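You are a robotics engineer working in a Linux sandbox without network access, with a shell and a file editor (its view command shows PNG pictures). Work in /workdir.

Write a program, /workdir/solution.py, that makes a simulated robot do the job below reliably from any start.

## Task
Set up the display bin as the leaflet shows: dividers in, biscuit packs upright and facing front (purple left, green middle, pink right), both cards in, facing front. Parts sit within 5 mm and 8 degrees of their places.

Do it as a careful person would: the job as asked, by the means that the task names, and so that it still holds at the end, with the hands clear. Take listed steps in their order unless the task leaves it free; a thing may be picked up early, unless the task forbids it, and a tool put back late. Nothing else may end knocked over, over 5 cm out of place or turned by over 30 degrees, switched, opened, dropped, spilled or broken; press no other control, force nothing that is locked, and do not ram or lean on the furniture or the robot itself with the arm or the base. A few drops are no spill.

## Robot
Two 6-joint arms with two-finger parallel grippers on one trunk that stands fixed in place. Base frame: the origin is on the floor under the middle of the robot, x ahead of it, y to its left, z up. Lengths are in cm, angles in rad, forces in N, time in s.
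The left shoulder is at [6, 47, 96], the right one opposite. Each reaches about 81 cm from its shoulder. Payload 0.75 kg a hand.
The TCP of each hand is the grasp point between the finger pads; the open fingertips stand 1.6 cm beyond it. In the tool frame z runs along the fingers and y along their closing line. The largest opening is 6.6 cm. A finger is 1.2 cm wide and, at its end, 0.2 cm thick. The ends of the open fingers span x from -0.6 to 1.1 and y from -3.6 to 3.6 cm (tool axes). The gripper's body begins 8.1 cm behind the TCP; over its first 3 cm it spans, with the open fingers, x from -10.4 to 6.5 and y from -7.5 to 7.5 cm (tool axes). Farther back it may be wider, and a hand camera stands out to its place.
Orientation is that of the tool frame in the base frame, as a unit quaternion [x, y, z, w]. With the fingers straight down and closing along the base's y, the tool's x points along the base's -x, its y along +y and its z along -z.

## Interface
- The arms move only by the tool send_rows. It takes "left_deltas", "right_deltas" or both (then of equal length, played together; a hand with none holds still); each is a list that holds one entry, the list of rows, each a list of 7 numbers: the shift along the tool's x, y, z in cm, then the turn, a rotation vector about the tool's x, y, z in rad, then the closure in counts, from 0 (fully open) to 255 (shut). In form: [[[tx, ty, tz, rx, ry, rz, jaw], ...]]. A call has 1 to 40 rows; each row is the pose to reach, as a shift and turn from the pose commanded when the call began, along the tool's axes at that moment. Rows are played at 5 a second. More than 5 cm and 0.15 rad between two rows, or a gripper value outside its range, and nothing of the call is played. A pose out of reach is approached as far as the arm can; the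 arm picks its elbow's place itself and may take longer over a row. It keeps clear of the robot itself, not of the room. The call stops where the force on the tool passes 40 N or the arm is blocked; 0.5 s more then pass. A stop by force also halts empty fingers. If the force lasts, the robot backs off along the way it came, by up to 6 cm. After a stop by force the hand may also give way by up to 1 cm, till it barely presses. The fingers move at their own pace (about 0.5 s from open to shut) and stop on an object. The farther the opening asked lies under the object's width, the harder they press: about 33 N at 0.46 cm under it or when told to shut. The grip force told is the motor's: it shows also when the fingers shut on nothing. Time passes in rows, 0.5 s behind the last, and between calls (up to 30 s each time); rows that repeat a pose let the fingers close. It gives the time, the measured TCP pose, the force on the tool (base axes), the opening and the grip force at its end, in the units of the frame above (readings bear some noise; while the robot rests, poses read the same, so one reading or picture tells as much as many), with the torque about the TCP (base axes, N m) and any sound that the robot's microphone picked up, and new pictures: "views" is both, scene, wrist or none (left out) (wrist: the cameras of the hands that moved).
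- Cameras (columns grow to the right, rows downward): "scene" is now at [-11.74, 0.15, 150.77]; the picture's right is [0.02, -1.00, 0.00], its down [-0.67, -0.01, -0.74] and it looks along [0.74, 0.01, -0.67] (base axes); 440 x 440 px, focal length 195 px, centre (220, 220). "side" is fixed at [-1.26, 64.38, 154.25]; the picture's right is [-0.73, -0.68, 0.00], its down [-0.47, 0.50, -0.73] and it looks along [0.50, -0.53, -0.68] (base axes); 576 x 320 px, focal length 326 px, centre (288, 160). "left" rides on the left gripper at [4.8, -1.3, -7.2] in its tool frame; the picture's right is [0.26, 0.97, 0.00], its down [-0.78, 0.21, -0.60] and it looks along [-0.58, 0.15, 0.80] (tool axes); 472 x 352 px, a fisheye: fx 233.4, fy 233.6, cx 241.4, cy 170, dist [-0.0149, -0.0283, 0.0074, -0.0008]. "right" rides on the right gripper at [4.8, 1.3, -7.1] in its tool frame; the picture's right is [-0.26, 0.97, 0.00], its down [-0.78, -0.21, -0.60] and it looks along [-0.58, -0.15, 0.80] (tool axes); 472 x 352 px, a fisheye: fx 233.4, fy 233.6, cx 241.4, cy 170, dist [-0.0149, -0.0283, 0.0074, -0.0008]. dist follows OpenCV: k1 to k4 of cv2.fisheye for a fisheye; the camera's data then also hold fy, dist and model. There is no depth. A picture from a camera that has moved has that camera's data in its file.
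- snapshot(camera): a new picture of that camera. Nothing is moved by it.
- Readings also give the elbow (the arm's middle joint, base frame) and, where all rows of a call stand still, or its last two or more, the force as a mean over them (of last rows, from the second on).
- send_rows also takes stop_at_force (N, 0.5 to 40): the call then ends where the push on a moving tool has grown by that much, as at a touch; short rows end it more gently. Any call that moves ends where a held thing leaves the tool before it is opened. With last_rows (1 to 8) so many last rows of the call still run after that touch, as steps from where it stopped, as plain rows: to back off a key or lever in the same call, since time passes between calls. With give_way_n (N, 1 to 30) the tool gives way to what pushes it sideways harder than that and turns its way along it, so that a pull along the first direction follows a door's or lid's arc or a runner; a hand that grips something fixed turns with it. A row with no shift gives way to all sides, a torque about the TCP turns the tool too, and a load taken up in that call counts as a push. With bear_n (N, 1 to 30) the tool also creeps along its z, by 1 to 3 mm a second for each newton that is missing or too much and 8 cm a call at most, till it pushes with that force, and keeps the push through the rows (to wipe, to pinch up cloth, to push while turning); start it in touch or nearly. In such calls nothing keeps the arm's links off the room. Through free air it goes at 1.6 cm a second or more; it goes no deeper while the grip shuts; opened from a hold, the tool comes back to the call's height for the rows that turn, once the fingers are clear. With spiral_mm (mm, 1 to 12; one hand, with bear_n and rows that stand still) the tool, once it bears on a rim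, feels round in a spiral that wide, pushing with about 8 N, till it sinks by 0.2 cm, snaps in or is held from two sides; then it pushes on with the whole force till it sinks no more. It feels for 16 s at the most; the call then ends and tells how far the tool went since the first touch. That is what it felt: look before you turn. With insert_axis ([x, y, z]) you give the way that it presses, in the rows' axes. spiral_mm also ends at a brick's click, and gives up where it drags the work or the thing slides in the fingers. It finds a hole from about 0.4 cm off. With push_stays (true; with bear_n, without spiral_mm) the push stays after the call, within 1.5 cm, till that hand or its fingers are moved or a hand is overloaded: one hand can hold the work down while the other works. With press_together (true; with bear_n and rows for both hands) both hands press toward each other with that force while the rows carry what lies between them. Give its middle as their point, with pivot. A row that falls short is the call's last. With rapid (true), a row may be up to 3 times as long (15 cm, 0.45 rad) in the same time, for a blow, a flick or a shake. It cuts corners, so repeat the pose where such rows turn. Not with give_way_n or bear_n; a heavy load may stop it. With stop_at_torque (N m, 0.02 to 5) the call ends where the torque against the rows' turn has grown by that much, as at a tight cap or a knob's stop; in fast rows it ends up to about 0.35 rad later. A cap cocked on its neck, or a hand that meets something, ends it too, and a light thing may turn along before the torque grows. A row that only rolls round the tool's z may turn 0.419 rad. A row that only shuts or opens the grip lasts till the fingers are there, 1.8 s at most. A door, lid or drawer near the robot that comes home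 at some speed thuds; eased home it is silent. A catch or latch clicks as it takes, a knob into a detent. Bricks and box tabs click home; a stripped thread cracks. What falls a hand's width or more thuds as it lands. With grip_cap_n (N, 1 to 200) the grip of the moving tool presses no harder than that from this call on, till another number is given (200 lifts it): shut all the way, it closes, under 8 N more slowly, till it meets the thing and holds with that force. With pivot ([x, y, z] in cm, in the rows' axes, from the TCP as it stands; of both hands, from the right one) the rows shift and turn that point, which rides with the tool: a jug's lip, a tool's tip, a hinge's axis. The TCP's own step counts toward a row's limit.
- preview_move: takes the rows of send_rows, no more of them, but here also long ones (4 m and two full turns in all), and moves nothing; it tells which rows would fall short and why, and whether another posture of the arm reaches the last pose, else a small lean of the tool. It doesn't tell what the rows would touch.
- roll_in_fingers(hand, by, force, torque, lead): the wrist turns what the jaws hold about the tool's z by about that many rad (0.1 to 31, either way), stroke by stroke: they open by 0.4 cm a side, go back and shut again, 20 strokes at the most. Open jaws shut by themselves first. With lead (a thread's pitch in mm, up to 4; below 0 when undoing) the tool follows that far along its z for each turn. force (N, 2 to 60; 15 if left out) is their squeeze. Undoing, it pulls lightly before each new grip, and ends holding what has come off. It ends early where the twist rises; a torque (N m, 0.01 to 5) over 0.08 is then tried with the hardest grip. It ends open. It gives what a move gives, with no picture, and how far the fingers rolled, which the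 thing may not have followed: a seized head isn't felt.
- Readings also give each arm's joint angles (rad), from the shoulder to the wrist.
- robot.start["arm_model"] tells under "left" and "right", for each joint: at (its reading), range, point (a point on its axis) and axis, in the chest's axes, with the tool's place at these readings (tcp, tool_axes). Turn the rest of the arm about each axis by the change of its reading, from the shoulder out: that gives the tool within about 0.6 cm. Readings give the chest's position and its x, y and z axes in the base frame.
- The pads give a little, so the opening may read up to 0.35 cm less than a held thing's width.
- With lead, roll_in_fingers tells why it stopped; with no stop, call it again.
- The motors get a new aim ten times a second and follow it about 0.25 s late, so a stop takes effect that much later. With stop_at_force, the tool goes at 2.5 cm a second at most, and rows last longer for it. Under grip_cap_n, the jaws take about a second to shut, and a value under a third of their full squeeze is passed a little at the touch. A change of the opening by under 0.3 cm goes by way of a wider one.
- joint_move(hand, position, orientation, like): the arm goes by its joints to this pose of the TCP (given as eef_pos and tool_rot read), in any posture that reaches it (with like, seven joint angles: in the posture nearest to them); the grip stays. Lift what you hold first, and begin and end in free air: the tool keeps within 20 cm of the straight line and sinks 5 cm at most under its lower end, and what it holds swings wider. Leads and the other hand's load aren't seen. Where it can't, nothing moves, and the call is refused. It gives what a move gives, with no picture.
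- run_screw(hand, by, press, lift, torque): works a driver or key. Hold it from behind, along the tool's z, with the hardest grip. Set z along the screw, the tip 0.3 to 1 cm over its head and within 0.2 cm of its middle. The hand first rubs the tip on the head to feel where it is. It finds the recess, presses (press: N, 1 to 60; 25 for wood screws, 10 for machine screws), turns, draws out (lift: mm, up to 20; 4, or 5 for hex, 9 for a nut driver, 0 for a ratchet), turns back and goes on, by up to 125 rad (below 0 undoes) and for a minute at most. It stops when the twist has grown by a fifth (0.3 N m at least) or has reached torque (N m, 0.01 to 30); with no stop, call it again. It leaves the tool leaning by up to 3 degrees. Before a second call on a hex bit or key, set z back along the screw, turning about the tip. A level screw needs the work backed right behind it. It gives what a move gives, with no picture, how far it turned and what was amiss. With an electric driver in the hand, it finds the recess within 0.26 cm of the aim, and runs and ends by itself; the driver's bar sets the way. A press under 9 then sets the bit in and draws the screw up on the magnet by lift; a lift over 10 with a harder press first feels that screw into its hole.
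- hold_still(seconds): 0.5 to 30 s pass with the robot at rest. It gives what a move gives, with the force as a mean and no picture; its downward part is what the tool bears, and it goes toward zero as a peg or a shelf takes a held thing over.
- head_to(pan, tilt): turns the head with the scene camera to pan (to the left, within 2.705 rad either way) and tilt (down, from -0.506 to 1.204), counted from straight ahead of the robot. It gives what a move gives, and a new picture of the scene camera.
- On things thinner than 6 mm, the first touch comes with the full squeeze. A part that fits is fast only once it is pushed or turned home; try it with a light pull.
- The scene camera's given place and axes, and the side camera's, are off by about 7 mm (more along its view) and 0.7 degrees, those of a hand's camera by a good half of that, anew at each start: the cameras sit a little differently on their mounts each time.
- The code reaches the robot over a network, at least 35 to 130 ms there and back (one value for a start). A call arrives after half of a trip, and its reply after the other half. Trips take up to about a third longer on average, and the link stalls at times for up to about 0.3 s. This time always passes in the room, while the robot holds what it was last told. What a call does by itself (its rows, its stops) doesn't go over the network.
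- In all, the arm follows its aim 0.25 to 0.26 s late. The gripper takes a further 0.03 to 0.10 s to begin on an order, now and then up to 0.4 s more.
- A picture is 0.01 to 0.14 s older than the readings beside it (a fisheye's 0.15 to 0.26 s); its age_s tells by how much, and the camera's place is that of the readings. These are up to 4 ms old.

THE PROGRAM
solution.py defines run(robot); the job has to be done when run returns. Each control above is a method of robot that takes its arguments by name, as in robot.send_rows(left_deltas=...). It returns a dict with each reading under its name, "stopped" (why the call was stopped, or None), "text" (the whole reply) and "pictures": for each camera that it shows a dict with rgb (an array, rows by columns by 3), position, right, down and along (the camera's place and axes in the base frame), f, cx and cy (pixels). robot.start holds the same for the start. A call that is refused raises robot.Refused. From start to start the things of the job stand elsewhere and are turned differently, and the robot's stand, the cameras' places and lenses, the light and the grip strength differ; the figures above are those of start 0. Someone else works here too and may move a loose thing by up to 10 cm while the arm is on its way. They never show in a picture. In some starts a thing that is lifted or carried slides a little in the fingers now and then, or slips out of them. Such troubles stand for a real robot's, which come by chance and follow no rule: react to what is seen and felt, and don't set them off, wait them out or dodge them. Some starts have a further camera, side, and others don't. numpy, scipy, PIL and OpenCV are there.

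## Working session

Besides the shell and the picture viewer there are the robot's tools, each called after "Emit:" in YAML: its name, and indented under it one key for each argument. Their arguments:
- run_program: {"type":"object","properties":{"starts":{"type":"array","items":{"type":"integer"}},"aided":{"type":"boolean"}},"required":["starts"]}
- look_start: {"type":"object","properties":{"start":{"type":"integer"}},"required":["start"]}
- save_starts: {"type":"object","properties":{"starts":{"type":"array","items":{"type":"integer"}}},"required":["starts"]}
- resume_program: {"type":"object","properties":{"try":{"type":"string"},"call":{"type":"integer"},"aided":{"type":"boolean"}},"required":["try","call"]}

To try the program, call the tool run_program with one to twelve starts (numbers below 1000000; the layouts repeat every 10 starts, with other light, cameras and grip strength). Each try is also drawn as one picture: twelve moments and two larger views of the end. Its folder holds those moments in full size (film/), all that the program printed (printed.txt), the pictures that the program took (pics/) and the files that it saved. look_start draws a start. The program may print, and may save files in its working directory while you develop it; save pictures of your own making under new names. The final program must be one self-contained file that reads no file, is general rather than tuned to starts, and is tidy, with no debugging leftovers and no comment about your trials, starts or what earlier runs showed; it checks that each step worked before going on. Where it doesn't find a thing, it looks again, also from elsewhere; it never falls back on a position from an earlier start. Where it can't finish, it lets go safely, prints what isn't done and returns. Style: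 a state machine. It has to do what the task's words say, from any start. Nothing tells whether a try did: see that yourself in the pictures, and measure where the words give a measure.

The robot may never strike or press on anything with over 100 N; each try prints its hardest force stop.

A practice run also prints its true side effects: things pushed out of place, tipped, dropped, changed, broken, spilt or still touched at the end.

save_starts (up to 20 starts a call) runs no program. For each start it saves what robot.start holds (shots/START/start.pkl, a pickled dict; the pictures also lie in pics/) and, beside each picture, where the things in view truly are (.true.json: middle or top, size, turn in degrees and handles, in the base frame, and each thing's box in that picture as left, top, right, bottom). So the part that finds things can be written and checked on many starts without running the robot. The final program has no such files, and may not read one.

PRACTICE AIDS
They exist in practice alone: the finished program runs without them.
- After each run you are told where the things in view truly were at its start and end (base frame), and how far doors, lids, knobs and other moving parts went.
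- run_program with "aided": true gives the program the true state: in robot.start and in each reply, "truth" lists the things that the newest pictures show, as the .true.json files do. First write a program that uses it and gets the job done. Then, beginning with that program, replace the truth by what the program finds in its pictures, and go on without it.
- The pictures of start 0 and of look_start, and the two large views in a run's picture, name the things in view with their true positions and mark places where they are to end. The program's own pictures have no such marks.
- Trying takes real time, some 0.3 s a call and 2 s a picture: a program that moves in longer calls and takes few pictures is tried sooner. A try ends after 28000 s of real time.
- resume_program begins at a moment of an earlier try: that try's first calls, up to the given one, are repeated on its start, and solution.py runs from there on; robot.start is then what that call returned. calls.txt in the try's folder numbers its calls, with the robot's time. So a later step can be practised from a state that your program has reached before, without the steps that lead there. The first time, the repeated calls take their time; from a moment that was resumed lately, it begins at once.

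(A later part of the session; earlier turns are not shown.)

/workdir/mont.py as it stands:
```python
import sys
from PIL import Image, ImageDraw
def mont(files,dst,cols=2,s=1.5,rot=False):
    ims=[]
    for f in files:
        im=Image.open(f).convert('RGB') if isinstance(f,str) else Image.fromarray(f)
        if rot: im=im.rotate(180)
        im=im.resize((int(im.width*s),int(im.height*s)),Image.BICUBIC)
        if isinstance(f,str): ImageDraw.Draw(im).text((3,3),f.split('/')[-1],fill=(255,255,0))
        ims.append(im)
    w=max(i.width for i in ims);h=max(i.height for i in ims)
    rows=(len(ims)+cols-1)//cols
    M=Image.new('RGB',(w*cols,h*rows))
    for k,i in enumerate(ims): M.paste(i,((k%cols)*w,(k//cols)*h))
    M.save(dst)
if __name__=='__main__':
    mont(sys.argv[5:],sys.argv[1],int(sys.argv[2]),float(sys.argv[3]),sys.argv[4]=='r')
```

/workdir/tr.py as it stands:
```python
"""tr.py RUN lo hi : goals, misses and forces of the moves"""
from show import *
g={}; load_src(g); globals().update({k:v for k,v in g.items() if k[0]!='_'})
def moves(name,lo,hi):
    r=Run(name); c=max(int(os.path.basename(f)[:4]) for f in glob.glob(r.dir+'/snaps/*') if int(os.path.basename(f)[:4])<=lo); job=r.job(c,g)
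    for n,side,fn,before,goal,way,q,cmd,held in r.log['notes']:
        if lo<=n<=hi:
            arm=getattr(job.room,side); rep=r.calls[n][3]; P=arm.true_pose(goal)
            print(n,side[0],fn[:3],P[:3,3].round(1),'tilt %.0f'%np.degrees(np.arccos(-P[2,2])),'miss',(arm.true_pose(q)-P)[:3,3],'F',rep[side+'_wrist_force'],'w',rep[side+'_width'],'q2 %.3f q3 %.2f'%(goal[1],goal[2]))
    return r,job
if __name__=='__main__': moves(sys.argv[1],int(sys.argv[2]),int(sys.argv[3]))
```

```bash
cd /workdir && cat src/c_vision.py src/e_world.py
```

```text
# ---------------------------------------------------------------- pictures

# Each kind of edge is a fall, from inside to outside, of one of these mixes of red, green and blue.
KINDS = {
    "dark": lambda r, g, b: -np.sqrt(np.maximum(np.maximum(r, g), b)) / 4,
    "light": lambda r, g, b: np.sqrt((r + g + b) / 3) / 4,
    "grey": lambda r, g, b: 3 * (b - r) / (r + g + b),
    "white": lambda r, g, b: np.sqrt(np.minimum(np.minimum(r, g), b)) / 7,
    "ink": lambda r, g, b: -np.sqrt(np.minimum(np.minimum(r, g), b)) / 7,
    "orange": lambda r, g, b: 1.5 * (r - b) / (r + g + b),
    "purple": lambda r, g, b: 2.5 * (b - g) / (r + g + b),
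    "green": lambda r, g, b: 2.5 * (g - r) / (r + g + b),
    "pink": lambda r, g, b: 3.5 * (b - g) / (r + g + b),
    "yellow": lambda r, g, b: 4 * (g - b - 1.2 * np.maximum(0, r - g)) / cv2.blur(r + g + b, (25, 25)),
    "red": lambda r, g, b: 3 * (r - 2 * g + b) / cv2.blur(r + g + b, (25, 25)),
}
# Nearer than this, the shapes' own roughness counts for more than the pixels do.
NEAREST = 19.0


def sample(image, uv):
    """Values of an image at any array of pixel positions."""
    points = np.asarray(uv, np.float32).reshape(-1, 2)
    padded = np.resize(points, (len(points) // 250 + 1, 250, 2))
    values = cv2.remap(image, padded, None, cv2.INTER_LINEAR, borderMode=cv2.BORDER_REPLICATE)
    return values.reshape(-1, *image.shape[2:])[:len(points)].reshape(*np.shape(uv)[:-1], *image.shape[2:])


class Edges:
    """Points on a thing's edges, with the edge's direction, the way inward and the edge's kind."""

    def __init__(self, points=(), along=(), inward=(), kinds=()):
        self.points, self.along, self.inward = (np.reshape(a, (-1, 3)).astype(float) for a in (points, along, inward))
        self.kinds = np.asarray(kinds, "U8")

    @staticmethod
    def line(a, b, count, inward, kind):
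        a, b = np.asarray(a, float), np.asarray(b, float)
        points = a + (b - a) * ((np.arange(count) + 0.5) / count)[:, None]
        return Edges(points, [unit(b - a)] * count, [unit(inward)] * count, [kind] * count)

    @staticmethod
    def patch(left, right, bottom, top, spacing, kind):
        corners = np.array([[left, bottom, 0], [right, bottom, 0], [right, top, 0], [left, top, 0]])
        return Edges.join([Edges.line(a, b, int(np.linalg.norm(b - a) / spacing), np.cross([0, 0, 1], b - a), kind)
                           for a, b in zip(corners, np.roll(corners, -1, 0))])

    @staticmethod
    def join(parts):
        return Edges(*(np.concatenate(field) for field in zip(*(part.fields() for part in [Edges(), *parts]))))

    def fields(self):
        return self.points, self.along, self.inward, self.kinds

    def __getitem__(self, keep):
        return Edges(*(field[keep] for field in self.fields()))

    def at(self, pose):
        R = pose[:3, :3]
        return Edges(carry(pose, self.points), self.along @ R.T, self.inward @ R.T, self.kinds)


class Lens:
    """The fisheye of a hand's camera."""

    def __init__(self, picture):
        self.focal = np.array([picture["f"], picture["fy"]])
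        self.centre = np.array([picture["cx"], picture["cy"]])
        self.bend = np.r_[picture["dist"][::-1], 1.0]
        self.frame = np.zeros(np.shape(picture["rgb"])[:2], np.uint8)
        cv2.circle(self.frame, tuple(int(c) for c in self.centre), 230, 1, -1)
        self.frame[:3] = self.frame[-3:] = self.frame[:, :3] = self.frame[:, -3:] = 0

    def project(self, points):
        """Pixels of points given in the camera's frame."""
        radius = np.hypot(points[..., 0], points[..., 1]) + 1e-9
        angle = np.minimum(np.arctan2(radius, points[..., 2]), 1.5)
        scale = angle * np.polyval(self.bend, angle * angle) / radius
        return self.centre + self.focal * points[..., :2] * scale[..., None]

    def rays(self, uv):
        xy = (uv - self.centre) / self.focal
        bent = np.linalg.norm(xy, axis=-1) + 1e-9
        angle = np.minimum(bent, 1.3)
        for _ in range(8):
            angle = np.minimum(bent / np.polyval(self.bend, angle * angle), 1.5)
        return np.concatenate([xy * (np.sin(angle) / bent)[..., None], np.cos(angle)[..., None]], -1)

    def free(self, mount, width):
        """The part of the picture that the hand itself does not cover."""
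        to_camera, covered = inv(mount), np.zeros_like(self.frame)
        for piece in finger_hulls(width):
            for face in carry(to_camera, piece)[ConvexHull(piece).simplices]:
                rim = np.linspace(face, np.roll(face, 1, 0), 6).transpose(1, 0, 2)[::-1].reshape(-1, 3)
                cv2.fillPoly(covered, [self.project(rim).round().astype(np.int32)], 1)
        rail = self.project(carry(to_camera, np.linspace([-3.2, -14, -6.3], [-3.2, 14, -6.3], 20)))
        cv2.fillPoly(covered, [np.r_[rail, rail[::-1] + [0, 400]].round().astype(np.int32)], 1)
        return (self.frame > cv2.dilate(covered, np.ones((5, 5), np.uint8))).astype(np.float32)


class View:
    """A picture of a hand's camera, with the arm's state when it was taken."""

    def __init__(self, arm, picture):
        self.arm, self.lens, self.q, self.width = arm, arm.lens, arm.q, arm.width
        self.rgb = cv2.GaussianBlur(np.asarray(picture["rgb"], np.float32), (0, 0), 0.8) + 6
        self.maps = {}
        self.refresh()

    def refresh(self):
        """Takes over the arm's newest calibration."""
        self.pose = self.arm.true_pose(self.q) @ self.arm.mount
        self.free = self.lens.free(self.arm.mount, self.width)

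    @property
    def eye(self):
        return self.pose[:3, 3]

    def map(self, kind):
        if kind not in self.maps:
            self.maps[kind] = KINDS[kind](*cv2.split(self.rgb))
        return self.maps[kind]

    def pixels(self, points):
        return self.lens.project(carry(inv(self.pose), points))

    def blank(self, points):
        """Leaves out the part of the picture that these points span."""
        if carry(inv(self.pose), points)[:, 2].min() > 0:
            hull = cv2.convexHull(self.pixels(points).round().astype(np.int32))
            cv2.polylines(cv2.fillConvexPoly(self.free, hull, 0), [hull], True, 0, 7)

    def match(self, edges, reach, free):
        """Seeks edges (in the camera's frame) across their direction, up to reach pixels away.

        Returns the normal of the plane of sight through each edge found, a weight for it,
        and which edges lie in the free part of the picture.
        """
        uv = self.lens.project(edges.points)
        tangent = unit(self.lens.project(edges.points + 0.01 * edges.along) - uv)
        normal = tangent[:, ::-1] * [-1, 1]
        inside = ((self.lens.project(edges.points + 0.01 * edges.inward) - uv) * normal).sum(1)
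        normal *= np.where(inside > 0, -1, 1)[:, None]
        steps = np.arange(-reach - 1, reach + 1.01, 0.5)
        across = uv[:, None] + steps[:, None] * normal[:, None]
        probes = across[:, :, None] + np.array([-1.5, 0, 1.5])[:, None] * tangent[:, None, None]
        profile = np.zeros(across.shape[:2])
        for kind in set(edges.kinds):
            profile[edges.kinds == kind] = sample(self.map(kind), probes[edges.kinds == kind]).mean(2)
        fall, steps = profile[:, :-4] - profile[:, 4:], steps[2:-2]
        peak = (fall[:, 1:-1] >= fall[:, :-2]) & (fall[:, 1:-1] > fall[:, 2:]) & (sample(free, across[:, 3:-3]) > 0.99)
        merit = np.where(peak, fall[:, 1:-1] * np.exp(-(steps[1:-1] / reach) ** 2), -1)
        row, best = np.arange(len(uv)), merit.argmax(1)
        a, b, c = (fall[row, best + i] for i in range(3))
        offset = steps[best + 1] + 0.5 * np.clip(0.5 * (a - c) / np.minimum(a - 2 * b + c, -1e-9), -1, 1)
        found = uv + offset[:, None] * normal
        seen = sample(free, uv) > 0.99
        planes = unit(np.cross(self.lens.rays(found - tangent), self.lens.rays(found + tangent)))
        return planes, np.clip(b / 0.25, 0, 1) * (merit[row, best] > 0.03) * seen, seen


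class Fit:
    """Fits the edges of a shape to pictures.

    shape(eye, view) gives the edges that show from the eye, in the thing's frame. The pose
    starts from, and is held by the deviations sigma (along the thing's own axes) near, the guess.
    screens holds, for each view, the solids that may hide edges.
    """

    def __init__(self, shape, views, guess, sigma, reaches=(8, 5, 3, 2.5), screens=(), own=False):
        self.pose = guess
        prior = np.diag(1 / np.asarray(sigma) ** 2)
        for reach in reaches:
            sights = [self.sight(shape, view, reach, solids, own) for view, solids in itertools.zip_longest(views, screens)]
            points, eyes, planes, weights = (np.concatenate(field) for field in zip(*sights))
            scale = max(0.5, reach / 3.5)
            for _ in range(3):
                R, lines = self.pose[:3, :3], carry(self.pose, points) - eyes
                ranges = np.linalg.norm(lines, axis=1).clip(0 if own else NEAREST)
                normals = planes * (views[0].lens.focal[0] / ranges)[:, None]
                misses = (lines * normals).sum(1)
                J = np.c_[normals @ R, np.cross(points, normals @ R)]
                W = weights / (1 + (misses / scale) ** 2) ** 2 / (2 * scale) ** 2
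                self.information, self.slope = J.T @ (J * W[:, None]), J.T @ (W * misses)
                pull = prior @ to_six(inv(guess) @ self.pose)
                step = -np.linalg.solve(self.information + prior, self.slope + pull)
                self.slope = self.slope + self.information @ step
                self.pose = self.pose @ from_six(step)
        self.count = len(points)
        self.hits = float((np.minimum(2 * weights, 1) * (np.abs(misses) < max(1.2, 0.4 * reaches[-1]))).sum())
        self.score = self.hits / max(self.count, 1)
        self.sigma = np.sqrt(np.diag(np.linalg.inv(self.information + prior)))

    def sight(self, shape, view, reach, screens, own):
        camera = view.arm.mount if own else view.pose
        edges = shape(carry(inv(self.pose), camera[:3, 3]), view)
        if screens is not None:
            edges = edges[~screens.hide(carry(self.pose, edges.points), camera[:3, 3])]
        free = view.lens.frame.astype(np.float32) if own else view.free
        planes, weights, seen = view.match(edges.at(inv(camera) @ self.pose), reach, free)
        return edges.points[seen], np.tile(camera[:3, 3], (seen.sum(), 1)), planes[seen] @ camera[:3, :3].T, weights[seen]


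def sharpness(edges, eye, sigma):
    """How well these edges, seen from the eye (both in the thing's frame), pin down a pose that is known to sigma."""
    lines = edges.points - eye
    normals = unit(np.cross(lines, edges.along)) * (100 / np.linalg.norm(lines, axis=1))[:, None]
    J = np.c_[normals, np.cross(edges.points, normals)] * sigma
    return np.linalg.slogdet(np.eye(6) + J.T @ J)[1] / 2


def seek(shape, views, guess, moves, width, screens=None):
    """The three best of many moves of a guess, judged by the contrast this far to both sides of the shape's edges."""
    scores = np.zeros(len(moves))
    for view in views:
        edges = shape(carry(inv(guess), view.eye), view)
        if screens is not None:
            edges = edges[~screens.hide(carry(guess, edges.points), view.eye)]
        to_camera = (inv(view.pose) @ guess @ moves).astype(np.float32)
        for kind in set(edges.kinds):
            some = edges[edges.kinds == kind]
            sides = np.array([some.points + width * some.inward, some.points - width * some.inward], np.float32)
            uv = view.lens.project(sides[:, None] @ to_camera[:, :3, :3].transpose(0, 2, 1) + to_camera[:, None, :3, 3])
            inside, outside = sample(view.map(kind), uv)
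            scores += (np.clip(inside - outside, -0.1, 0.4) * sample(view.free, uv).min(0)).sum(1)
    return guess @ moves[np.argsort(-scores)[:3]]


def slides(cm, step, degrees):
    """Shifts along x and y, and turns about z, that cover a range."""
    count, turns = round(cm / step), round(degrees / (6 * step))
    shifts = np.tile(np.eye(4), ((2 * count + 1) ** 2, 1, 1))
    shifts[:, :2, 3] = grid(*[np.arange(-count, count + 1) * step] * 2)
    return np.concatenate([shifts @ turn("z", 6 * step * i) for i in range(-turns, turns + 1)])


def scatter(cm, degrees):
    """Moves of about this size in all directions."""
    steps = np.random.default_rng(0).normal(size=(2500, 6)) * spread(cm, degrees)
    return np.array([from_six(step) for step in steps])


def plan_view(view, height, low, high, scale):
    """The picture laid onto a level plane; rows run along x and columns along y.

    Returns the colours, where they are known, and the place of every pixel.
    """
    x, y = np.meshgrid(*(np.arange(a, b, 1 / scale) for a, b in zip(low, high)), indexing="ij")
    points = np.stack([x, y, np.full_like(x, height)], -1)
    uv = view.pixels(points).astype(np.float32)
    steep = unit(view.eye - points)[..., 2] > 0.4
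    known = (cv2.remap(view.free, uv, None, cv2.INTER_LINEAR) > 0.99) & steep
    return cv2.remap(view.rgb, uv, None, cv2.INTER_LINEAR), known, points


# ---------------------------------------------------------------- what is known


class Thing:
    """Something of the job. While a hand holds it, grasp is its pose in the tool frame."""

    def __init__(self, kind, pose):
        self.kind, self.pose, self.grasp = kind, pose, None
        self.rest = 1.03 if kind in FLAVOURS else 0.15 if kind in PLATES else 0.0
        self.credit = self.setbacks = 0
        self.way_round_known = True

    @property
    def shape(self):
        return SHAPES[self.kind] if self.way_round_known else plate_shape(self.kind)

    @property
    def skin(self):
        return skin(*BOXES[self.kind], 2.0)

    @property
    def half(self):
        return np.asarray(BOXES[self.kind][1])

    @property
    def flip(self):
        """The turn that brings a lying thing's z up."""
        return turn("x", 0 if self.pose[2, 2] > 0 else 180)

    @property
    def lying(self):
        return self.pose @ self.flip

    @property
    def by_edges(self):
        """Whether it is held by two edges and not by its faces."""
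        return abs(self.grasp[1, 2]) < 0.7

    @property
    def width(self):
        """The thing's size along the closing line of the hand that holds it."""
        return 2 * self.half[1 if self.by_edges else 2]

    @property
    def solids(self):
        return SOLIDS[self.kind].at(self.pose)


class Calibration:
    """A Kalman filter over both arms' errors, the table's height and the things that lie still on it."""

    def __init__(self, arms, table):
        self.arms, self.marks = arms, []
        self.fixed = len(arms) * len(ERROR_SIZES) + 1
        self.mean = np.r_[np.zeros(self.fixed - 1), table]
        self.cov = np.eye(self.fixed)

    @property
    def table(self):
        return self.mean[self.fixed - 1]

    def terms(self, arm):
        first = self.arms.index(arm) * len(ERROR_SIZES)
        return slice(first, first + len(ERROR_SIZES))

    def place(self, thing):
        first = self.fixed + 3 * self.marks.index(thing)
        return slice(first, first + 3)

    def grow(self, mean, sigma):
        self.mean = np.r_[self.mean, mean]
        self.cov = np.pad(self.cov, (0, len(mean))) + np.diag(np.r_[np.zeros(len(self.cov)), sigma] ** 2)

    def shrink(self, part):
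        self.mean = np.delete(self.mean, part)
        self.cov = np.delete(np.delete(self.cov, part, 0), part, 1)

    def release(self, *things):
        """Forgets that things lie still (all of them if none is named)."""
        for thing in things or list(self.marks):
            if thing in self.marks:
                self.shrink(self.place(thing))
                self.marks.remove(thing)

    def effects(self, view):
        """The shift and turn of the view's camera for each error of its arm."""
        arm = view.arm
        poses = [arm.true_pose(view.q, arm.error + step) @ arm.mount
                 for step in np.r_[[0 * arm.error], 0.01 * np.eye(len(arm.error))]]
        return np.array([np.r_[(P - poses[0])[:3, 3], rotvec(P[:3, :3] @ poses[0][:3, :3].T)] for P in poses[1:]]).T / 0.01

    def doubt(self, view):
        """How far off the camera's height over the table and its tilt may be, in cm and in degrees."""
        J = np.zeros((6, len(self.mean)))
        J[:, self.terms(view.arm)], J[2, self.fixed - 1] = self.effects(view), -1
        sigma = np.sqrt(np.diag(J @ self.cov @ J.T))
        return sigma[2] + 0.1, np.degrees(sigma[3:5].max()) + 0.2

    def fuse(self, view, sightings):
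        """Takes in (thing, fit) pairs of one view. Returns the things that do rest flat on the table."""
        arm, effects, to_camera = view.arm, self.effects(view), inv(view.pose)
        for thing, fit in sightings:
            if thing not in self.marks:
                self.marks.append(thing)
                self.grow([*fit.pose[:2, 3], heading(fit.pose)], [20, 20, 60])
        self.grow(np.zeros(6), spread(0.05, 0.1))

        def camera(mean):
            pose = arm.true_pose(view.q, mean[self.terms(arm)]) @ arm.mount
            return frame(rot(mean[-3:]) @ pose[:3, :3], pose[:3, 3] + mean[-6:-3])

        def resting(thing, mean):
            x, y, degrees = mean[self.place(thing)]
            return flat(x, y, mean[self.fixed - 1] + thing.rest, degrees) @ thing.flip

        def update(thing, seen, noise):
            mean = self.mean
            for _ in range(3):
                eye, pose = camera(mean), resting(thing, mean)
                lever = np.eye(6)
                lever[:3, 3:] = np.cross(np.eye(3), pose[:3, 3] - eye[:3, 3]).T
                J = np.zeros((6, len(mean)))
                J[:, self.terms(arm)], J[:, -6:], J[2, self.fixed - 1] = lever @ effects, lever, -1
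                J[[0, 1, 5], self.place(thing)] = -np.diag([1, 1, np.radians(1)])
                J = np.kron(np.eye(2), pose[:3, :3].T) @ J
                miss = to_six(inv(pose) @ eye @ seen) - J @ (mean - self.mean)
                weight = np.linalg.inv(J @ self.cov @ J.T + noise)
                gain = self.cov @ J.T @ weight
                mean = self.mean - gain @ miss
            if miss @ weight @ miss > 25:
                return False
            self.mean, self.cov = mean, self.cov - gain @ J @ self.cov
            self.cov = (self.cov + self.cov.T) / 2
            return True

        agreed = []
        for thing, fit in sorted(sightings, key=lambda pair: -pair[1].hits):
            noise = np.linalg.inv(fit.information + np.diag(spread(5.0, 20.0) ** -2))
            seen = to_camera @ fit.pose @ from_six(-noise @ fit.slope)
            noise = noise + np.diag(spread(0.04, 0.2 if thing.kind == "bin" else 0.8) ** 2)
            if not update(thing, seen, noise):
                part = self.place(thing)
                self.cov[part, part] += np.diag([20.0, 20.0, 60.0]) ** 2
                if not update(thing, seen, noise):
                    thing.pose = fit.pose
                    continue
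            agreed.append(thing)
        view.pose = camera(self.mean)
        self.shrink(slice(-6, None))
        for thing, _ in sightings:
            if thing not in agreed:
                self.release(thing)
        for thing in self.marks:
            thing.pose = resting(thing, self.mean)
        for each in self.arms:
            each.error = self.mean[self.terms(each)]
        return agreed


def calibrate_mount(arm, views):
    """Finds where the camera truly sits on the hand from the fingers in its pictures."""
    to_camera = inv(arm.mount)
    fit = Fit(lambda eye, view: finger_edges(view.width).at(to_camera), views, arm.mount, spread(0.4, 0.4),
              (30, 25, 20, 14, 10, 6, 4, 3, 3), own=True)
    if fit.score > 0.5:
        arm.mount = arm.mount @ inv(fit.pose) @ arm.mount
    return fit.score > 0.5
```

```bash
cd /workdir && cat src/d_shapes.py
```

```text
# ---------------------------------------------------------------- shapes

FLAVOURS = {"purple": (0.43, 0.27, 0.68), "green": (0.33, 0.62, 0.27), "pink": (0.93, 0.43, 0.63)}
# Half sizes of a pack, and of the biscuits inside its thin rim.
PACK, CORE = np.array([3.8, 2.9, 1.05]), np.array([2.6, 1.9, 1.0])
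# Half sizes of the flat parts, and the kind of edge that they make.
PLATES = {"ticket": ([4.25, 2.5, 0.15], "white"), "divider": ([8.9, 3.1, 0.15], "yellow"),
          "header": ([8.0, 3.75, 0.15], "red")}
CARDS, BEVEL = ("ticket", "header"), np.array([0.07, 0.06, 0.03])
# The print: discs as middle and radius, and patches as left, right, bottom and top.
BISCUITS = ((-0.25, -1.28, 0.97), (1.38, -0.88, 1.11))
BARCODE, BAR, SEAM = (-1.95, -0.82, 0.3, 1.68), (1.75, 2.05, 0.25, 1.55), (-2.4, 2.82, -0.12, 0.12)
PRICE, BAND = (0.74, 3.83, -2.03, 0.32), (-3.97, 3.97, 1.44, 2.27)
# How white the patches are on the face (1) and the back (-1) of a part; later ones cover earlier ones.
PATCHES = {("pack", 1): [(-2.82, 2.82, -2.75, 2.75, 1), (-2.45, 0.13, 1.55, 2.27, 0.25), (-2.35, 1.35, 0.45, 1.27, 0.7)],
           ("pack", -1): [(-2.82, 2.82, -2.75, 2.75, 1), (-2.2, 2.2, -2.0, -0.4, 0.85), (-0.35, 2.05, 0.2, 1.7, 0.85),
                          (*BARCODE, 0.45), (*BAR, 0.4), (*SEAM, 0.5)],
           ("ticket", 1): [(-4.25, 4.25, -2.5, 2.5, 1), (-3.7, 0.6, -2.0, 1.2, 0.7), (*PRICE, 0.1), (*BAND, 0.55)],
           ("header", 1): [(-5.3, 5.3, 0.4, 2.9, 0.4), (-4.5, 4.5, -0.9, 0.0, 0.6)]}
# The ways in which a part fits its own outline.
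WAYS_ROUND = [np.eye(4), turn("z", 180), turn("x", 180), turn("y", 180)]
# The bin and the rack have x toward their back, y to the left and z up from the table.
UPRIGHT = frame(np.array([[0, 0, -1], [-1, 0, 0], [0, 1, 0]]))
RACK = np.array([6.15, 6.4, 2.0])
STOCK = ("ticket", "divider", "divider", "header")
PITCH, RIB, EAVE, RIDGE, RIB_END, SLOT, WALL = 3.2, 0.43, 2.655, 3.48, 12.71, 4.265, 6.7
FLOOR, SEAT = np.array([9.42, 13.18, 0.2]), 0.4


def finger_edges(width):
    parts = []
    for side in (1, -1):
        at = lambda x, out, z: [x, side * (width / 2 + out + 0.02), z]
        parts += [Edges.line(at(-0.24, 0, 1.35), at(-2.536, 0.636, -5), 16, [1, 0, 0], "dark"),
                  Edges.line(at(0.61, 0, 1.62), at(0.01, 0, 1.63), 5, [0, 0, -1], "dark"),
                  Edges.line(at(0.76, 0.256, 1.62), at(1.62, 1.94, -2.5), 14, [-1, -0.3 * side, 0], "dark")]
    return Edges.join(parts)


def pillow(x, y):
    """Half the thickness of a pack."""
    return (PACK[2] * np.clip(1 - np.abs(x / 3.6) ** 2.2, 0, 1) ** 1.25
            * np.clip(1 - np.abs(y / 2.9) ** 8.6, 0, 1) ** 5.8)


def pack_print(side):
    """The edges of the print on a pack's face or back, and the surface's normal at each."""
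    parts = [Edges.line([2.82 * s, -2, 0], [2.82 * s, 2, 0], 8, [-s, 0, 0], "white") for s in (1, -1)]
    if side > 0:
        parts.append(Edges.line([-2.3, 1.55, 0], [0, 1.55, 0], 4, [0, -1, 0], "white"))
        for (x, y, radius), (first, last) in zip(BISCUITS, ((85, 310), (-105, 140))):
            angles = np.radians(np.linspace(first, last, 10))
            out = np.c_[np.cos(angles), np.sin(angles), 0 * angles]
            parts.append(Edges([x, y, 0] + radius * out, np.cross([0, 0, 1], out), out, ["white"] * 10))
    else:
        parts += [Edges.patch(*BARCODE, 0.55, "ink"), Edges.patch(*BAR, 0.6, "ink"), Edges.patch(*SEAM, 0.85, "ink")]
    edges = Edges.join(parts)
    x, y, _ = edges.points.T
    edges.points[:, 2] = side * pillow(x, y)
    normals = unit(np.c_[pillow(x - 0.1, y) - pillow(x + 0.1, y), pillow(x, y - 0.1) - pillow(x, y + 0.1), 0 * x + 0.2 * side])
    for direction in (edges.along, edges.inward):
        direction[:, 2] = -(direction[:, :2] * normals[:, :2]).sum(1) / normals[:, 2]
    return edges, normals


PRINTS = {side: pack_print(side) for side in (1, -1)}


def print_shape(eye, view=None):
    edges, normals = PRINTS[1 if eye[2] > 0 else -1]
    return edges[(unit(eye - edges.points) * normals).sum(1) > 0.4]


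def pack_shape(flavour):
    def shape(eye, view=None):
        parts = [print_shape(eye)]
        for s in (1, -1):
            if abs(eye[2]) > 0.65 * (3.75 - s * eye[0]):
                parts.append(Edges.line([3.75 * s, -2.6, 0], [3.75 * s, 2.6, 0], 8, [-s, 0, 0], flavour))
            if abs(eye[2]) > 0.9 * (2.87 - s * eye[1]):
                for end in (1, -1):
                    parts.append(Edges.line([3.0 * end, 2.87 * s, 0], [3.6 * end, 2.87 * s, 0], 2, [0, -s, 0], flavour))
        return Edges.join(parts)
    return shape


def outline(low, high, eye, kind, spacing=0.8):
    """The edges of a box that stand against what is behind it."""
    low, high, parts = np.asarray(low, float), np.asarray(high, float), []
    for axis in range(3):
        j, k = (axis + 1) % 3, (axis + 2) % 3
        for sj, sk in itertools.product((1, -1), repeat=2):
            a = low.copy()
            a[j], a[k] = (high if sj > 0 else low)[j], (high if sk > 0 else low)[k]
            b = a.copy()
            b[axis] = high[axis]
            count = int((high[axis] - low[axis]) / spacing)
            if count and (sj * (eye[j] - a[j]) > 0) != (sk * (eye[k] - a[k]) > 0):
                parts.append(Edges.line(a, b, count, -sj * np.eye(3)[j] - sk * np.eye(3)[k], kind))
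    return Edges.join(parts)


def plate_shape(kind):
    half, edge = np.subtract(PLATES[kind][0], BEVEL), PLATES[kind][1]
    return lambda eye, view=None: outline(np.negative(half), half, eye, edge, 0.5)


def ticket_shape(eye, view=None):
    """The yellow price box and the red band on the ticket's face, or its outline where the face does not show."""
    if unit(eye)[2] < 0.3:
        return plate_shape("ticket")(eye)
    return Edges.join([Edges.patch(*PRICE, 0.4, "yellow"), Edges.patch(*BAND, 0.4, "red")]).at(shift(z=0.15))


def rack_shape(eye, view=None):
    return outline(-RACK * [1, 1, 0], RACK, eye, "dark", 0.4)


def groove(index, along=0.0, lean=0.0):
    """The pose, in the rack's frame, of the plate that stands in this groove."""
    return shift(3.0 * index - 4.5, along, 1.2) @ turn("y", lean) @ UPRIGHT @ shift(y=PLATES[STOCK[index]][0][1] - 0.7)


def group_shape(members):
    """The shape of several things, given as (kind, pose), that may hide each other."""
    solids = [(RIBS if kind == "bin" else SOLIDS[kind]).at(pose) for kind, pose in members]
    others = [sum(solids[:i] + solids[i + 1:], Solids()) for i in range(len(members))]

    def shape(eye, view=None):
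        parts = [SHAPES[kind](carry(inv(pose), eye)).at(pose) for kind, pose in members]
        return Edges.join([edges[~screens.hide(edges.points, eye)] for edges, screens in zip(parts, others)])
    return shape


def bin_model():
    """All edges of the bin's ribs and floor, the side of its rib that each is on, and its role."""
    parts, sides, roles = [], [], []

    def add(role, side, *line):
        parts.append(Edges.line(*line))
        sides.extend([side] * line[2])
        roles.extend([role] * line[2])

    for x, s in itertools.product((np.arange(6) - 2.5) * PITCH, (1, -1)):
        face, down = x + s * RIB, np.array([s * RIB, 0, EAVE - RIDGE])
        for a, b in ((0.4 - RIB_END, -SLOT - 0.7), (0.7 - SLOT, SLOT - 0.7), (SLOT + 0.7, RIB_END - 0.4)):
            add("ridge", s, [x, a, RIDGE], [x, b, RIDGE], 4, down, "light")
            add("roof", s, [face, a, EAVE], [face, b, EAVE], 4, -down, "light")
        for y, t in itertools.product((SLOT, -SLOT), (1, -1)):
            add("roof", s, [face, y + 0.19 * t, EAVE], [x, y + 0.4 * t, RIDGE], 2, [0, t, 0], "light")
            add("face", s, [face, y + 0.15 * t, 1.0], [face, y + 0.15 * t, 2.5], 2, [0, t, 0], "light")
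        for t in (1, -1):
            add("roof", s, [face, t * RIB_END, EAVE], [x, t * RIB_END, RIDGE], 2, [0, -t, 0], "grey")
            add("face", s, [face, t * RIB_END, 0.6], [face, t * RIB_END, EAVE], 3, [0, -t, 0], "grey")
    x, y, z = FLOOR
    for s in (1, -1):
        add("floor", 0, [0.5 - x, s * y, z], [x - 0.5, s * y, z], 14, [0, -s, 0], "grey")
        for t in (1, -1):
            add("floor", 0, [s * x, t * (y - 0.5), z], [s * x, t * 5.5, z], 6, [-s, 0, 0], "grey")
    return Edges.join(parts), np.array(sides), np.array(roles)


BIN_EDGES, BIN_SIDES, BIN_ROLES = bin_model()
RIBS = sum((Solids.box([x - RIB, -RIB_END, 0], [x + RIB, RIB_END, RIDGE],
                       [([s * (RIDGE - EAVE), 0, RIB], [x, 0, RIDGE]) for s in (1, -1)])
            for x in (np.arange(6) - 2.5) * PITCH), Solids())


def bin_shape(eye, view=None):
    points = BIN_EDGES.points
    sight = unit(eye - points)
    roof = lambda s: (sight[:, 0] * s * (RIDGE - EAVE) + sight[:, 2] * RIB) / np.hypot(RIDGE - EAVE, RIB)
    shows = np.select([BIN_ROLES == "ridge", BIN_ROLES == "roof", BIN_ROLES == "face"],
                      [(roof(BIN_SIDES) > 0.25) & (roof(-BIN_SIDES) < 0), roof(BIN_SIDES) > 0.25,
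                       sight[:, 0] * BIN_SIDES > 0.2], True)
    behind = points - sight * ((points[:, 2] - FLOOR[2]) / sight[:, 2])[:, None]
    against_table = (np.abs(behind[:, 1]) > FLOOR[1] + 0.15) & (sight[:, 1] * points[:, 1] < 0)
    shows &= (BIN_EDGES.kinds != "grey") | (BIN_ROLES == "floor") | against_table
    edges = BIN_EDGES[shows]
    return edges[~RIBS.hide(edges.points, eye)]


# The leaflet's frame lies at the middle of its foot; it leans back.
LEAFLET, LEAFLET_UP = 21.0, np.array([0.5, 0, 0.866])
LEAFLET_EDGES = Edges.join([Edges.line([0, -LEAFLET, 0], [0, LEAFLET, 0], 40, LEAFLET_UP, "white"),
                            *(Edges.line([0, y, 0], [0, y, 0] + 14 * LEAFLET_UP, 14, [0, -y, 0], "white")
                              for y in (LEAFLET, -LEAFLET))])

# The brink, a side edge of the table, has x along it and y inward.
BRINK_EDGES = Edges.line([-20, 0, 0], [20, 0, 0], 50, [0, 1, 0], "orange")

SHAPES = {"leaflet": lambda eye, view=None: LEAFLET_EDGES, "brink": lambda eye, view=None: BRINK_EDGES,
          "bin": bin_shape, "rack": rack_shape, **{kind: pack_shape(kind) for kind in FLAVOURS},
          "ticket": ticket_shape, "divider": plate_shape("divider"), "header": plate_shape("header")}
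BOXES = {"bin": ([-10.6, -13.3, 0], [10.8, 13.3, 7.5]), "rack": (-RACK * [1, 1, 0], RACK),
         **{kind: (-PACK, PACK) for kind in FLAVOURS},
         **{kind: (np.negative(half), half) for kind, (half, _) in PLATES.items()}}
SOLIDS = {**{kind: Solids.box(*box) for kind, box in BOXES.items()},
          "bin": Solids.box(*BOXES["bin"], [([-0.33, 0, 1], [0, 0, 7.0])]),
          "leaflet": Solids.box([-0.7, -LEAFLET - 1, 0], [25, LEAFLET + 1, 32], [(np.cross(LEAFLET_UP, [0, 1, 0]), [-0.7, 0, 0])])}


class Place:
    """A place in the bin: what goes there, its pose in the bin's frame, and the gates on the way down.

    A gate is a height over the seat at which the part is lined up before it enters something narrow.
    """

    def __init__(self, kind, name, x, y, foot, rims, degrees=0):
        self.kind, self.name, self.gates = kind, name, [rim + 0.6 - foot for rim in rims]
        self.approach, self.ledge = max(self.gates[0] + 1.5, 9 - foot), RIDGE if kind in FLAVOURS else rims[-1]
        self.seat = flat(x, y, foot + BOXES[kind][1][1], degrees) @ UPRIGHT

    def admits(self, grip):
        """Whether a hand that holds the part with this grip stays clear of the bin."""
        tips, body = carry(self.seat @ grip, fingers(2 * BOXES[self.kind][1][2])), carry(self.seat @ grip, HAND_SKIN)
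        beside = (np.abs(tips[:, 1] - self.seat[1, 3]) > SLOT - 0.2) & (self.kind in FLAVOURS)
        return abs(grip[2, 1]) > 0.9 and body[:, 2].min() > WALL - 0.4 and (tips[:, 2] > np.where(beside, WALL, self.ledge - 0.3)).all()


# In the leaflet's order; each column is filled from the back.
PLACES = [Place("divider", "left divider", 0, SLOT, SEAT, (WALL, RIDGE), -90),
          Place("divider", "right divider", 0, -SLOT, SEAT, (WALL, RIDGE), -90),
          *(Place(flavour, f"{flavour} pack {row + 1}", (row - 2) * PITCH, (1 - column) * 2 * SLOT, SEAT, (WALL,))
            for column, flavour in enumerate(FLAVOURS) for row in range(4, -1, -1)),
          Place("ticket", "price ticket", -9.85, 0, 0.6, (3.4,)),
          Place("header", "header card", 10.18, 0, 5.0, (7.3,))]


# ---------------------------------------------------------------- finding things on the table

TABLE_LOW, TABLE_HIGH = np.array([14.0, -66.0]), np.array([92.0, 66.0])
# How far from level a part may lie that has come to rest on something else.
ASKEW = spread(2.0, 15)


def paper(kind, side, x, y):
    """How white the face or the back of a part is, from 0 to 1."""
    white = np.zeros(np.shape(x), np.float32)
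    for left, right, bottom, top, value in PATCHES.get(("pack" if kind in FLAVOURS else kind, side), ()):
        white[(x > left) & (x < right) & (y > bottom) & (y < top)] = value
    for cx, cy, radius in BISCUITS if kind in FLAVOURS and side > 0 else ():
        white[np.hypot(x - cx, y - cy) < radius] = 0.15
    return white


def likeness(view, kind, pose, screens=Solids()):
    """How well, from -1 to 1, the picture shows the print that a part at this pose turns to the camera."""
    side = 1 if carry(inv(pose), view.eye)[2] > 0 else -1
    length, height, thickness = (2.4, 2.1, None) if kind in FLAVOURS else np.subtract(PLATES[kind][0], [0.3, 0.3, 0])
    x, y = grid(np.linspace(-length, length, 33), np.linspace(-height, height, 29)).T
    points = carry(pose, np.c_[x, y, side * (pillow(x, y) if kind in FLAVOURS else 0 * x + thickness)])
    shows = (sample(view.free, view.pixels(points)) > 0.99) & ~screens.hide(points, view.eye)
    if shows.mean() < 0.4:
        return 0.0
    shading = np.c_[0 * x + 1, x, y, x * x, y * y][shows, :5 if kind in FLAVOURS else 1]
    both = np.c_[paper(kind, side, x, y), sample(view.map("white"), view.pixels(points))][shows]
    drawn, seen = (both - shading @ np.linalg.lstsq(shading, both, rcond=None)[0]).T
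    return float(np.mean(drawn * seen) / np.sqrt((drawn.var() + 1e-6) * (seen.var() + 0.002)))


def peaks(score, radius, least):
    """Indices of the local maxima above a least value, best first."""
    top = (score >= cv2.dilate(score, np.ones((2 * radius + 1,) * 2, np.uint8))) & (score > least)
    found = []
    for index in sorted(map(tuple, np.argwhere(top)), key=lambda index: -score[index]):
        if all(np.abs(np.subtract(index, other)).max() > radius for other in found):
            found.append(index)
    return found


def flavour_at(view, pose):
    """The flavour whose colour the end bands of a pack at this pose have, or None."""
    bands = grid([-3.2, 3.2], np.linspace(-2.3, 2.3, 8), [0.1])
    x, y = np.array([[-2.1, -0.9], [-2.0, -1.6], [-1.6, -2.0], [1.0, 1.6], [2.2, 0.9], [0.7, 1.9]]).T
    white = np.median(sample(view.rgb, view.pixels(carry(pose, np.c_[x, y, np.sign(pose[2, 2]) * pillow(x, y)]))), 0)
    colours = sample(view.rgb, view.pixels(carry(pose, bands))) / white
    chroma = colours - colours.mean(1, keepdims=True)
    for name, colour in FLAVOURS.items():
        tint = unit(np.subtract(colour, np.mean(colour)))
        if np.mean((unit(chroma) @ tint > 0.92) & (chroma @ tint > 0.1)) > 0.35:
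            return name
    return None


def spot_packs(view, height):
    """Rough poses of what looks like a pack lying with its middle at this height."""
    rgb, known, points = plan_view(view, height + 0.6, TABLE_LOW, TABLE_HIGH, 3)
    image = np.sqrt(rgb.min(2))
    x, y = np.meshgrid(*[np.arange(-15, 16) / 3] * 2, indexing="ij")
    angles, scores = np.arange(0, 360, 15), []
    for c, s in zip(np.cos(np.radians(angles)), np.sin(np.radians(angles))):
        along, up = c * x + s * y, c * y - s * x
        window = ((np.abs(along) < 4.0) & (np.abs(up) < 3.6)).astype(np.float32)
        window /= window.sum()
        level = cv2.filter2D(image, -1, window)
        contrast = np.sqrt(np.maximum(cv2.filter2D(image * image, -1, window) - level * level, 0) + 0.3)
        weight = (cv2.filter2D(known.astype(np.float32), -1, window) > 0.85) / contrast
        for side in (1, -1):
            pattern = cv2.GaussianBlur(paper("pink", side, along, side * up), (0, 0), 0.9)
            pattern -= (pattern * window).sum()
            scores.append(weight * cv2.filter2D(image, -1, pattern * window / np.sqrt((pattern ** 2 * window).sum())))
    spots = []
    for index in peaks(np.max(scores, 0), 6, 0.56):
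        around = np.reshape([score[index] for score in scores], (-1, 2))
        tops = np.argwhere((around >= np.maximum(np.roll(around, 1, 0), np.roll(around, -1, 0))) & (around > 0.5))
        spots += [flat(*points[index][:2], height, angles[i]) @ turn("x", 180 * back)
                  for i, back in sorted(tops, key=lambda top: -around[tuple(top)])[:4]]
    return spots


def spot_rectangles(marks, points, half, border, angles, least):
    """Rough poses, best first, of rectangles that are filled with marks (1) and lie in a border of none (-1)."""
    x, y = np.meshgrid(*[np.arange(-20, 21.0)] * 2, indexing="ij")
    scores = []
    for c, s in zip(np.cos(np.radians(angles)), np.sin(np.radians(angles))):
        outside = np.maximum(np.abs(c * x + s * y) - half[0], np.abs(c * y - s * x) - half[1])
        pattern = np.select([outside < 0, outside < border], [1.0, -1.3])
        scores.append(cv2.filter2D(marks.astype(np.float32), -1, (pattern / np.abs(pattern).sum()).astype(np.float32)))
    return [flat(*points[index], angles[np.argmax([s[index] for s in scores])]) for index in peaks(np.max(scores, 0), 6, least)]


def tint(kind, rgb):
    """One of the mixes of colours, whatever the brightness."""
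    return KINDS[kind](*cv2.split(rgb / (rgb.sum(2, keepdims=True) + 1) + 1e-4))


def spot_bin(view, table):
    """Rough poses of grey patches as large as the bin."""
    rgb, known, points = plan_view(view, table + 2, TABLE_LOW, TABLE_HIGH, 1)
    marks = known * np.where(np.abs(tint("grey", rgb)) < 0.3, 1, -1)
    return spot_rectangles(marks, points - [0, 0, 2], FLOOR, 3.5, np.arange(-42, 43, 6), 0.45)


def spot_patches(view, edge, height):
    """Rough poses of the patches of a colour that are large enough for a plate, largest first."""
    rgb, known, points = plan_view(view, height, TABLE_LOW, TABLE_HIGH, 2)
    colour = tint(edge, rgb)
    marked = known & (colour > np.median(np.r_[0, colour[known]]).clip(0) + 0.35)
    _, labels, stats, _ = cv2.connectedComponentsWithStats(cv2.morphologyEx(marked.astype(np.uint8), cv2.MORPH_OPEN, np.ones((3, 3))))
    spots = []
    for label in np.argsort(-stats[1:, cv2.CC_STAT_AREA])[:2] + 1:
        patch = points[labels == label]
        if len(patch) > 120:
            x, y = np.linalg.eigh(np.cov(patch[:, :2].T))[1][:, 0]
            spots.append(flat(*patch.mean(0), np.degrees(np.arctan(y / x)) + 90))
    return spots


def spot_rack(view, table):
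    return [raised(spot, -5.5) @ turn("z", -90) for spot in spot_patches(view, "yellow", table + 5.5)]


def spot_plate(view, kind, table):
    """Rough poses of what looks like a fallen plate. Glare is white too, so the ticket has to show its edges."""
    half, edge = PLATES[kind]
    if edge != "white":
        return spot_patches(view, edge, table + 1)
    rgb, known, points = plan_view(view, table + 1, TABLE_LOW, TABLE_HIGH, 1)
    white = (np.abs(tint("grey", rgb)) < 0.3) & (rgb.min(2) > 0.6 * np.percentile(rgb.max(2) * known, 90))
    spots = spot_rectangles(known * np.where(white, 1, -0.7), points, half, 1.5, np.arange(0, 180, 12), 0.35)
    return [spot for spot in spots if Fit(plate_shape(kind), [view], spot, ASKEW, (12, 8, 5, 3)).score > 0.7][:3]
```

```bash
cd /workdir && cat show.py | head -60; cat t40.py; ls runs/038_start38 runs/038_start38/pics | head -60
```

```text
"""show.py RUN out cols scale n1 n2 ... (call numbers of snapshots, ranges a-b allowed) [raw] [crop=x0,y0,x1,y1]"""
from devtools import *
from PIL import Image
from mont import mont
class Run:
    def __init__(s,name):
        s.dir=sorted(glob.glob(f'/workdir/runs/{name}*'))[0]; s.log=pickle.load(open(s.dir+'/log.pkl','rb')); s.files=None
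        s.views={v['n']:v for v in s.log['views']}; s.calls={c[0]:c for c in s.log['calls']}
    def rgb(s,n):
        v=s.views[n]; F=sorted(glob.glob(f"{s.dir}/pics/*_{v['side']}.png"),key=lambda f:int(os.path.basename(f).split('_')[0]))
        mine=[w['n'] for w in s.log['views'] if w['side']==v['side']]; k=mine.index(n)-len(mine)
        for f in ([F[k]] if -k<=len(F) else [])+F:
            a=np.asarray(Image.open(f).convert('RGB'))
            if int(a.astype(np.int64).sum())==v['sum']: return a
    def view(s,n,g,arm=None):
        v=s.views[n]
        if arm is None:
            class F: start=pickle.load(open('/workdir/shots/0/start.pkl','rb'))
            arm=g['Arm'](F,v['side']); arm.mount,arm.error=v['mount'],v['error']; arm.lens=g['Lens'](dict(v['pic'],rgb=s.rgb(n)))
        arm.q,arm.width=v['q'],v['width']; V=g['View'](arm,dict(v['pic'],rgb=s.rgb(n))); V.number=n; return V
    def states(s,name=''): return sorted((int(os.path.basename(f)[:4]),os.path.basename(f)[5:-4]) for f in glob.glob(s.dir+f'/snaps/*{name}*'))
    def job(s,call,g,robot=None,state='*'):
        f=sorted(glob.glob(f'{s.dir}/snaps/{call:04d}_{state}.pkl'))[-1] if call>=0 else sorted(glob.glob(f'{s.dir}/snaps/*.pkl'))[-1]
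        class U(pickle.Unpickler):
            def persistent_load(u,p): return robot if p=='robot' else None if p=='none' else g['PLACES'][p] if isinstance(p,int) else g[p]
        job=U(open(f,'rb')).load()[1]
        vars(job.room).setdefault("bin_in_doubt", False); vars(job.room).setdefault("strays", []); vars(job.room).setdefault("brink", None); vars(job).setdefault("failed_passes", 0)
        for t in [*job.room.parts, job.room.bin, job.room.rack, job.room.leaflet, job.room.left.held, job.room.right.held]:
            if t and not hasattr(t, "way_round_known"): t.way_round_known, t.rest = True, g['Thing'](t.kind, None).rest
        if "pack" in vars(job): job.part = vars(job).pop("pack")
        return job
    def painted(s,n,sc,raw=False,crop=None):
        im=cv2.resize((255*(s.rgb(n)/255.)**.8).astype(np.uint8),None,fx=sc,fy=sc,interpolation=cv2.INTER_CUBIC); best={}
        for f in s.log['fits']:
            if f['n']==n and f['uv'] is not None:
                key=(f['kind'],) if f['kind'] in('bin','group') else (f['kind'],*np.round(f['pose'][:3,3]/3))
                if key not in best or f['hits']>=best[key]['hits']: best[key]=f
        if not raw:
            for f in best.values():
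                for a in f['uv'].astype(float): cv2.circle(im,tuple(((a+.5)*sc*16-8).astype(int)),13,(0,255,255) if f['score']>.7 else (255,0,0),-1,cv2.LINE_AA,4)
        im=np.ascontiguousarray(im[::-1,::-1])
        if crop: im=np.ascontiguousarray(im[int(crop[1]*sc):int(crop[3]*sc),int(crop[0]*sc):int(crop[2]*sc)])
        cv2.putText(im,'%d%s '%(n,s.views[n]['side'][0])+' '.join('%s%.2f/%d'%(f['kind'][:2],f['score'],f['count']) for f in best.values()),(3,14),0,.45,(255,255,0),1,cv2.LINE_AA)
        return im
if __name__=='__main__':
    r=Run(sys.argv[1]); N=[]; crop=None
    for a in sys.argv[5:]:
        if a.startswith('crop='): crop=[int(x) for x in a[5:].split(',')]
        elif a!='raw': lo,hi=(a.split('-')*2)[:2]; N+=[n for n in r.views if int(lo)<=n<=int(hi)]
    print(N); mont([r.painted(n,float(sys.argv[4]),'raw' in sys.argv,crop) for n in N],f'/workdir/v/{sys.argv[2]}.png',int(sys.argv[3]),1)
from tr import *
r=Run('038_start38')
def ray(n,ox,oy,p):
    v=r.view(n,g); v.pose=r.views[n]['pose']; uv=np.array([471-(p[0]-ox)/.95,351-(p[1]-oy)/.95]); return v.eye,v.pose[:3,:3]@v.lens.rays(uv[None])[0]
for name,pts in dict(top=[(558,896,0,(1000,222)),(558,896,0,(1150,178)),(550,0,0,(200,330)),(550,0,0,(165,240)),(571,896,334,(1100,526)),(563,0,334,(235,660)),(554,448,0,(738,207)),(567,448,334,(600,543))],
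   low=[(558,896,0,(1000,277)),(558,896,0,(1150,243)),(550,0,0,(243,330)),(571,896,334,(1100,578)),(563,0,334,(210,620)),(554,448,0,(640,292)),(554,448,0,(600,325)),(567,448,334,(720,645))]).items():
    A=[];b=[]
    for p in pts:
        e,d=ray(*p); n=unit(np.array([d[2],-d[0]])); A.append(n); b.append(n@e[[0,2]])
    x=np.linalg.lstsq(np.array(A),np.array(b),rcond=None)[0]; print(name,x,(np.array(A)@x-b).round(2))
runs/038_start38:
calls.txt
film
film.png
log.pkl
pics
printed.txt
snaps
solution.py
trace.txt

runs/038_start38/pics:
606_left.json
606_left.png
610_left.json
610_left.png
614_left.json
614_left.png
619_right.json
619_right.png
623_right.json
623_right.png
628_right.json
628_right.png
```

```bash
cd /workdir && python show.py 038_start38 a 3 0.95 540-580 raw && cat tr.py && ls start0/pics
```

```text
[550, 554, 558, 563, 567, 571]
"""tr.py RUN lo hi : goals, misses and forces of the moves"""
from show import *
g={}; load_src(g); globals().update({k:v for k,v in g.items() if k[0]!='_'})
def moves(name,lo,hi):
    r=Run(name); c=max(int(os.path.basename(f)[:4]) for f in glob.glob(r.dir+'/snaps/*') if int(os.path.basename(f)[:4])<=lo); job=r.job(c,g)
    for n,side,fn,before,goal,way,q,cmd,held in r.log['notes']:
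        if lo<=n<=hi:
            arm=getattr(job.room,side); rep=r.calls[n][3]; P=arm.true_pose(goal)
            print(n,side[0],fn[:3],P[:3,3].round(1),'tilt %.0f'%np.degrees(np.arccos(-P[2,2])),'miss',(arm.true_pose(q)-P)[:3,3],'F',rep[side+'_wrist_force'],'w',rep[side+'_width'],'q2 %.3f q3 %.2f'%(goal[1],goal[2]))
    return r,job
if __name__=='__main__': moves(sys.argv[1],int(sys.argv[2]),int(sys.argv[3]))
000_left.json
000_left.png
000_right.json
000_right.png
000_scene.json
000_scene.png
000_side.json
000_side.png
```

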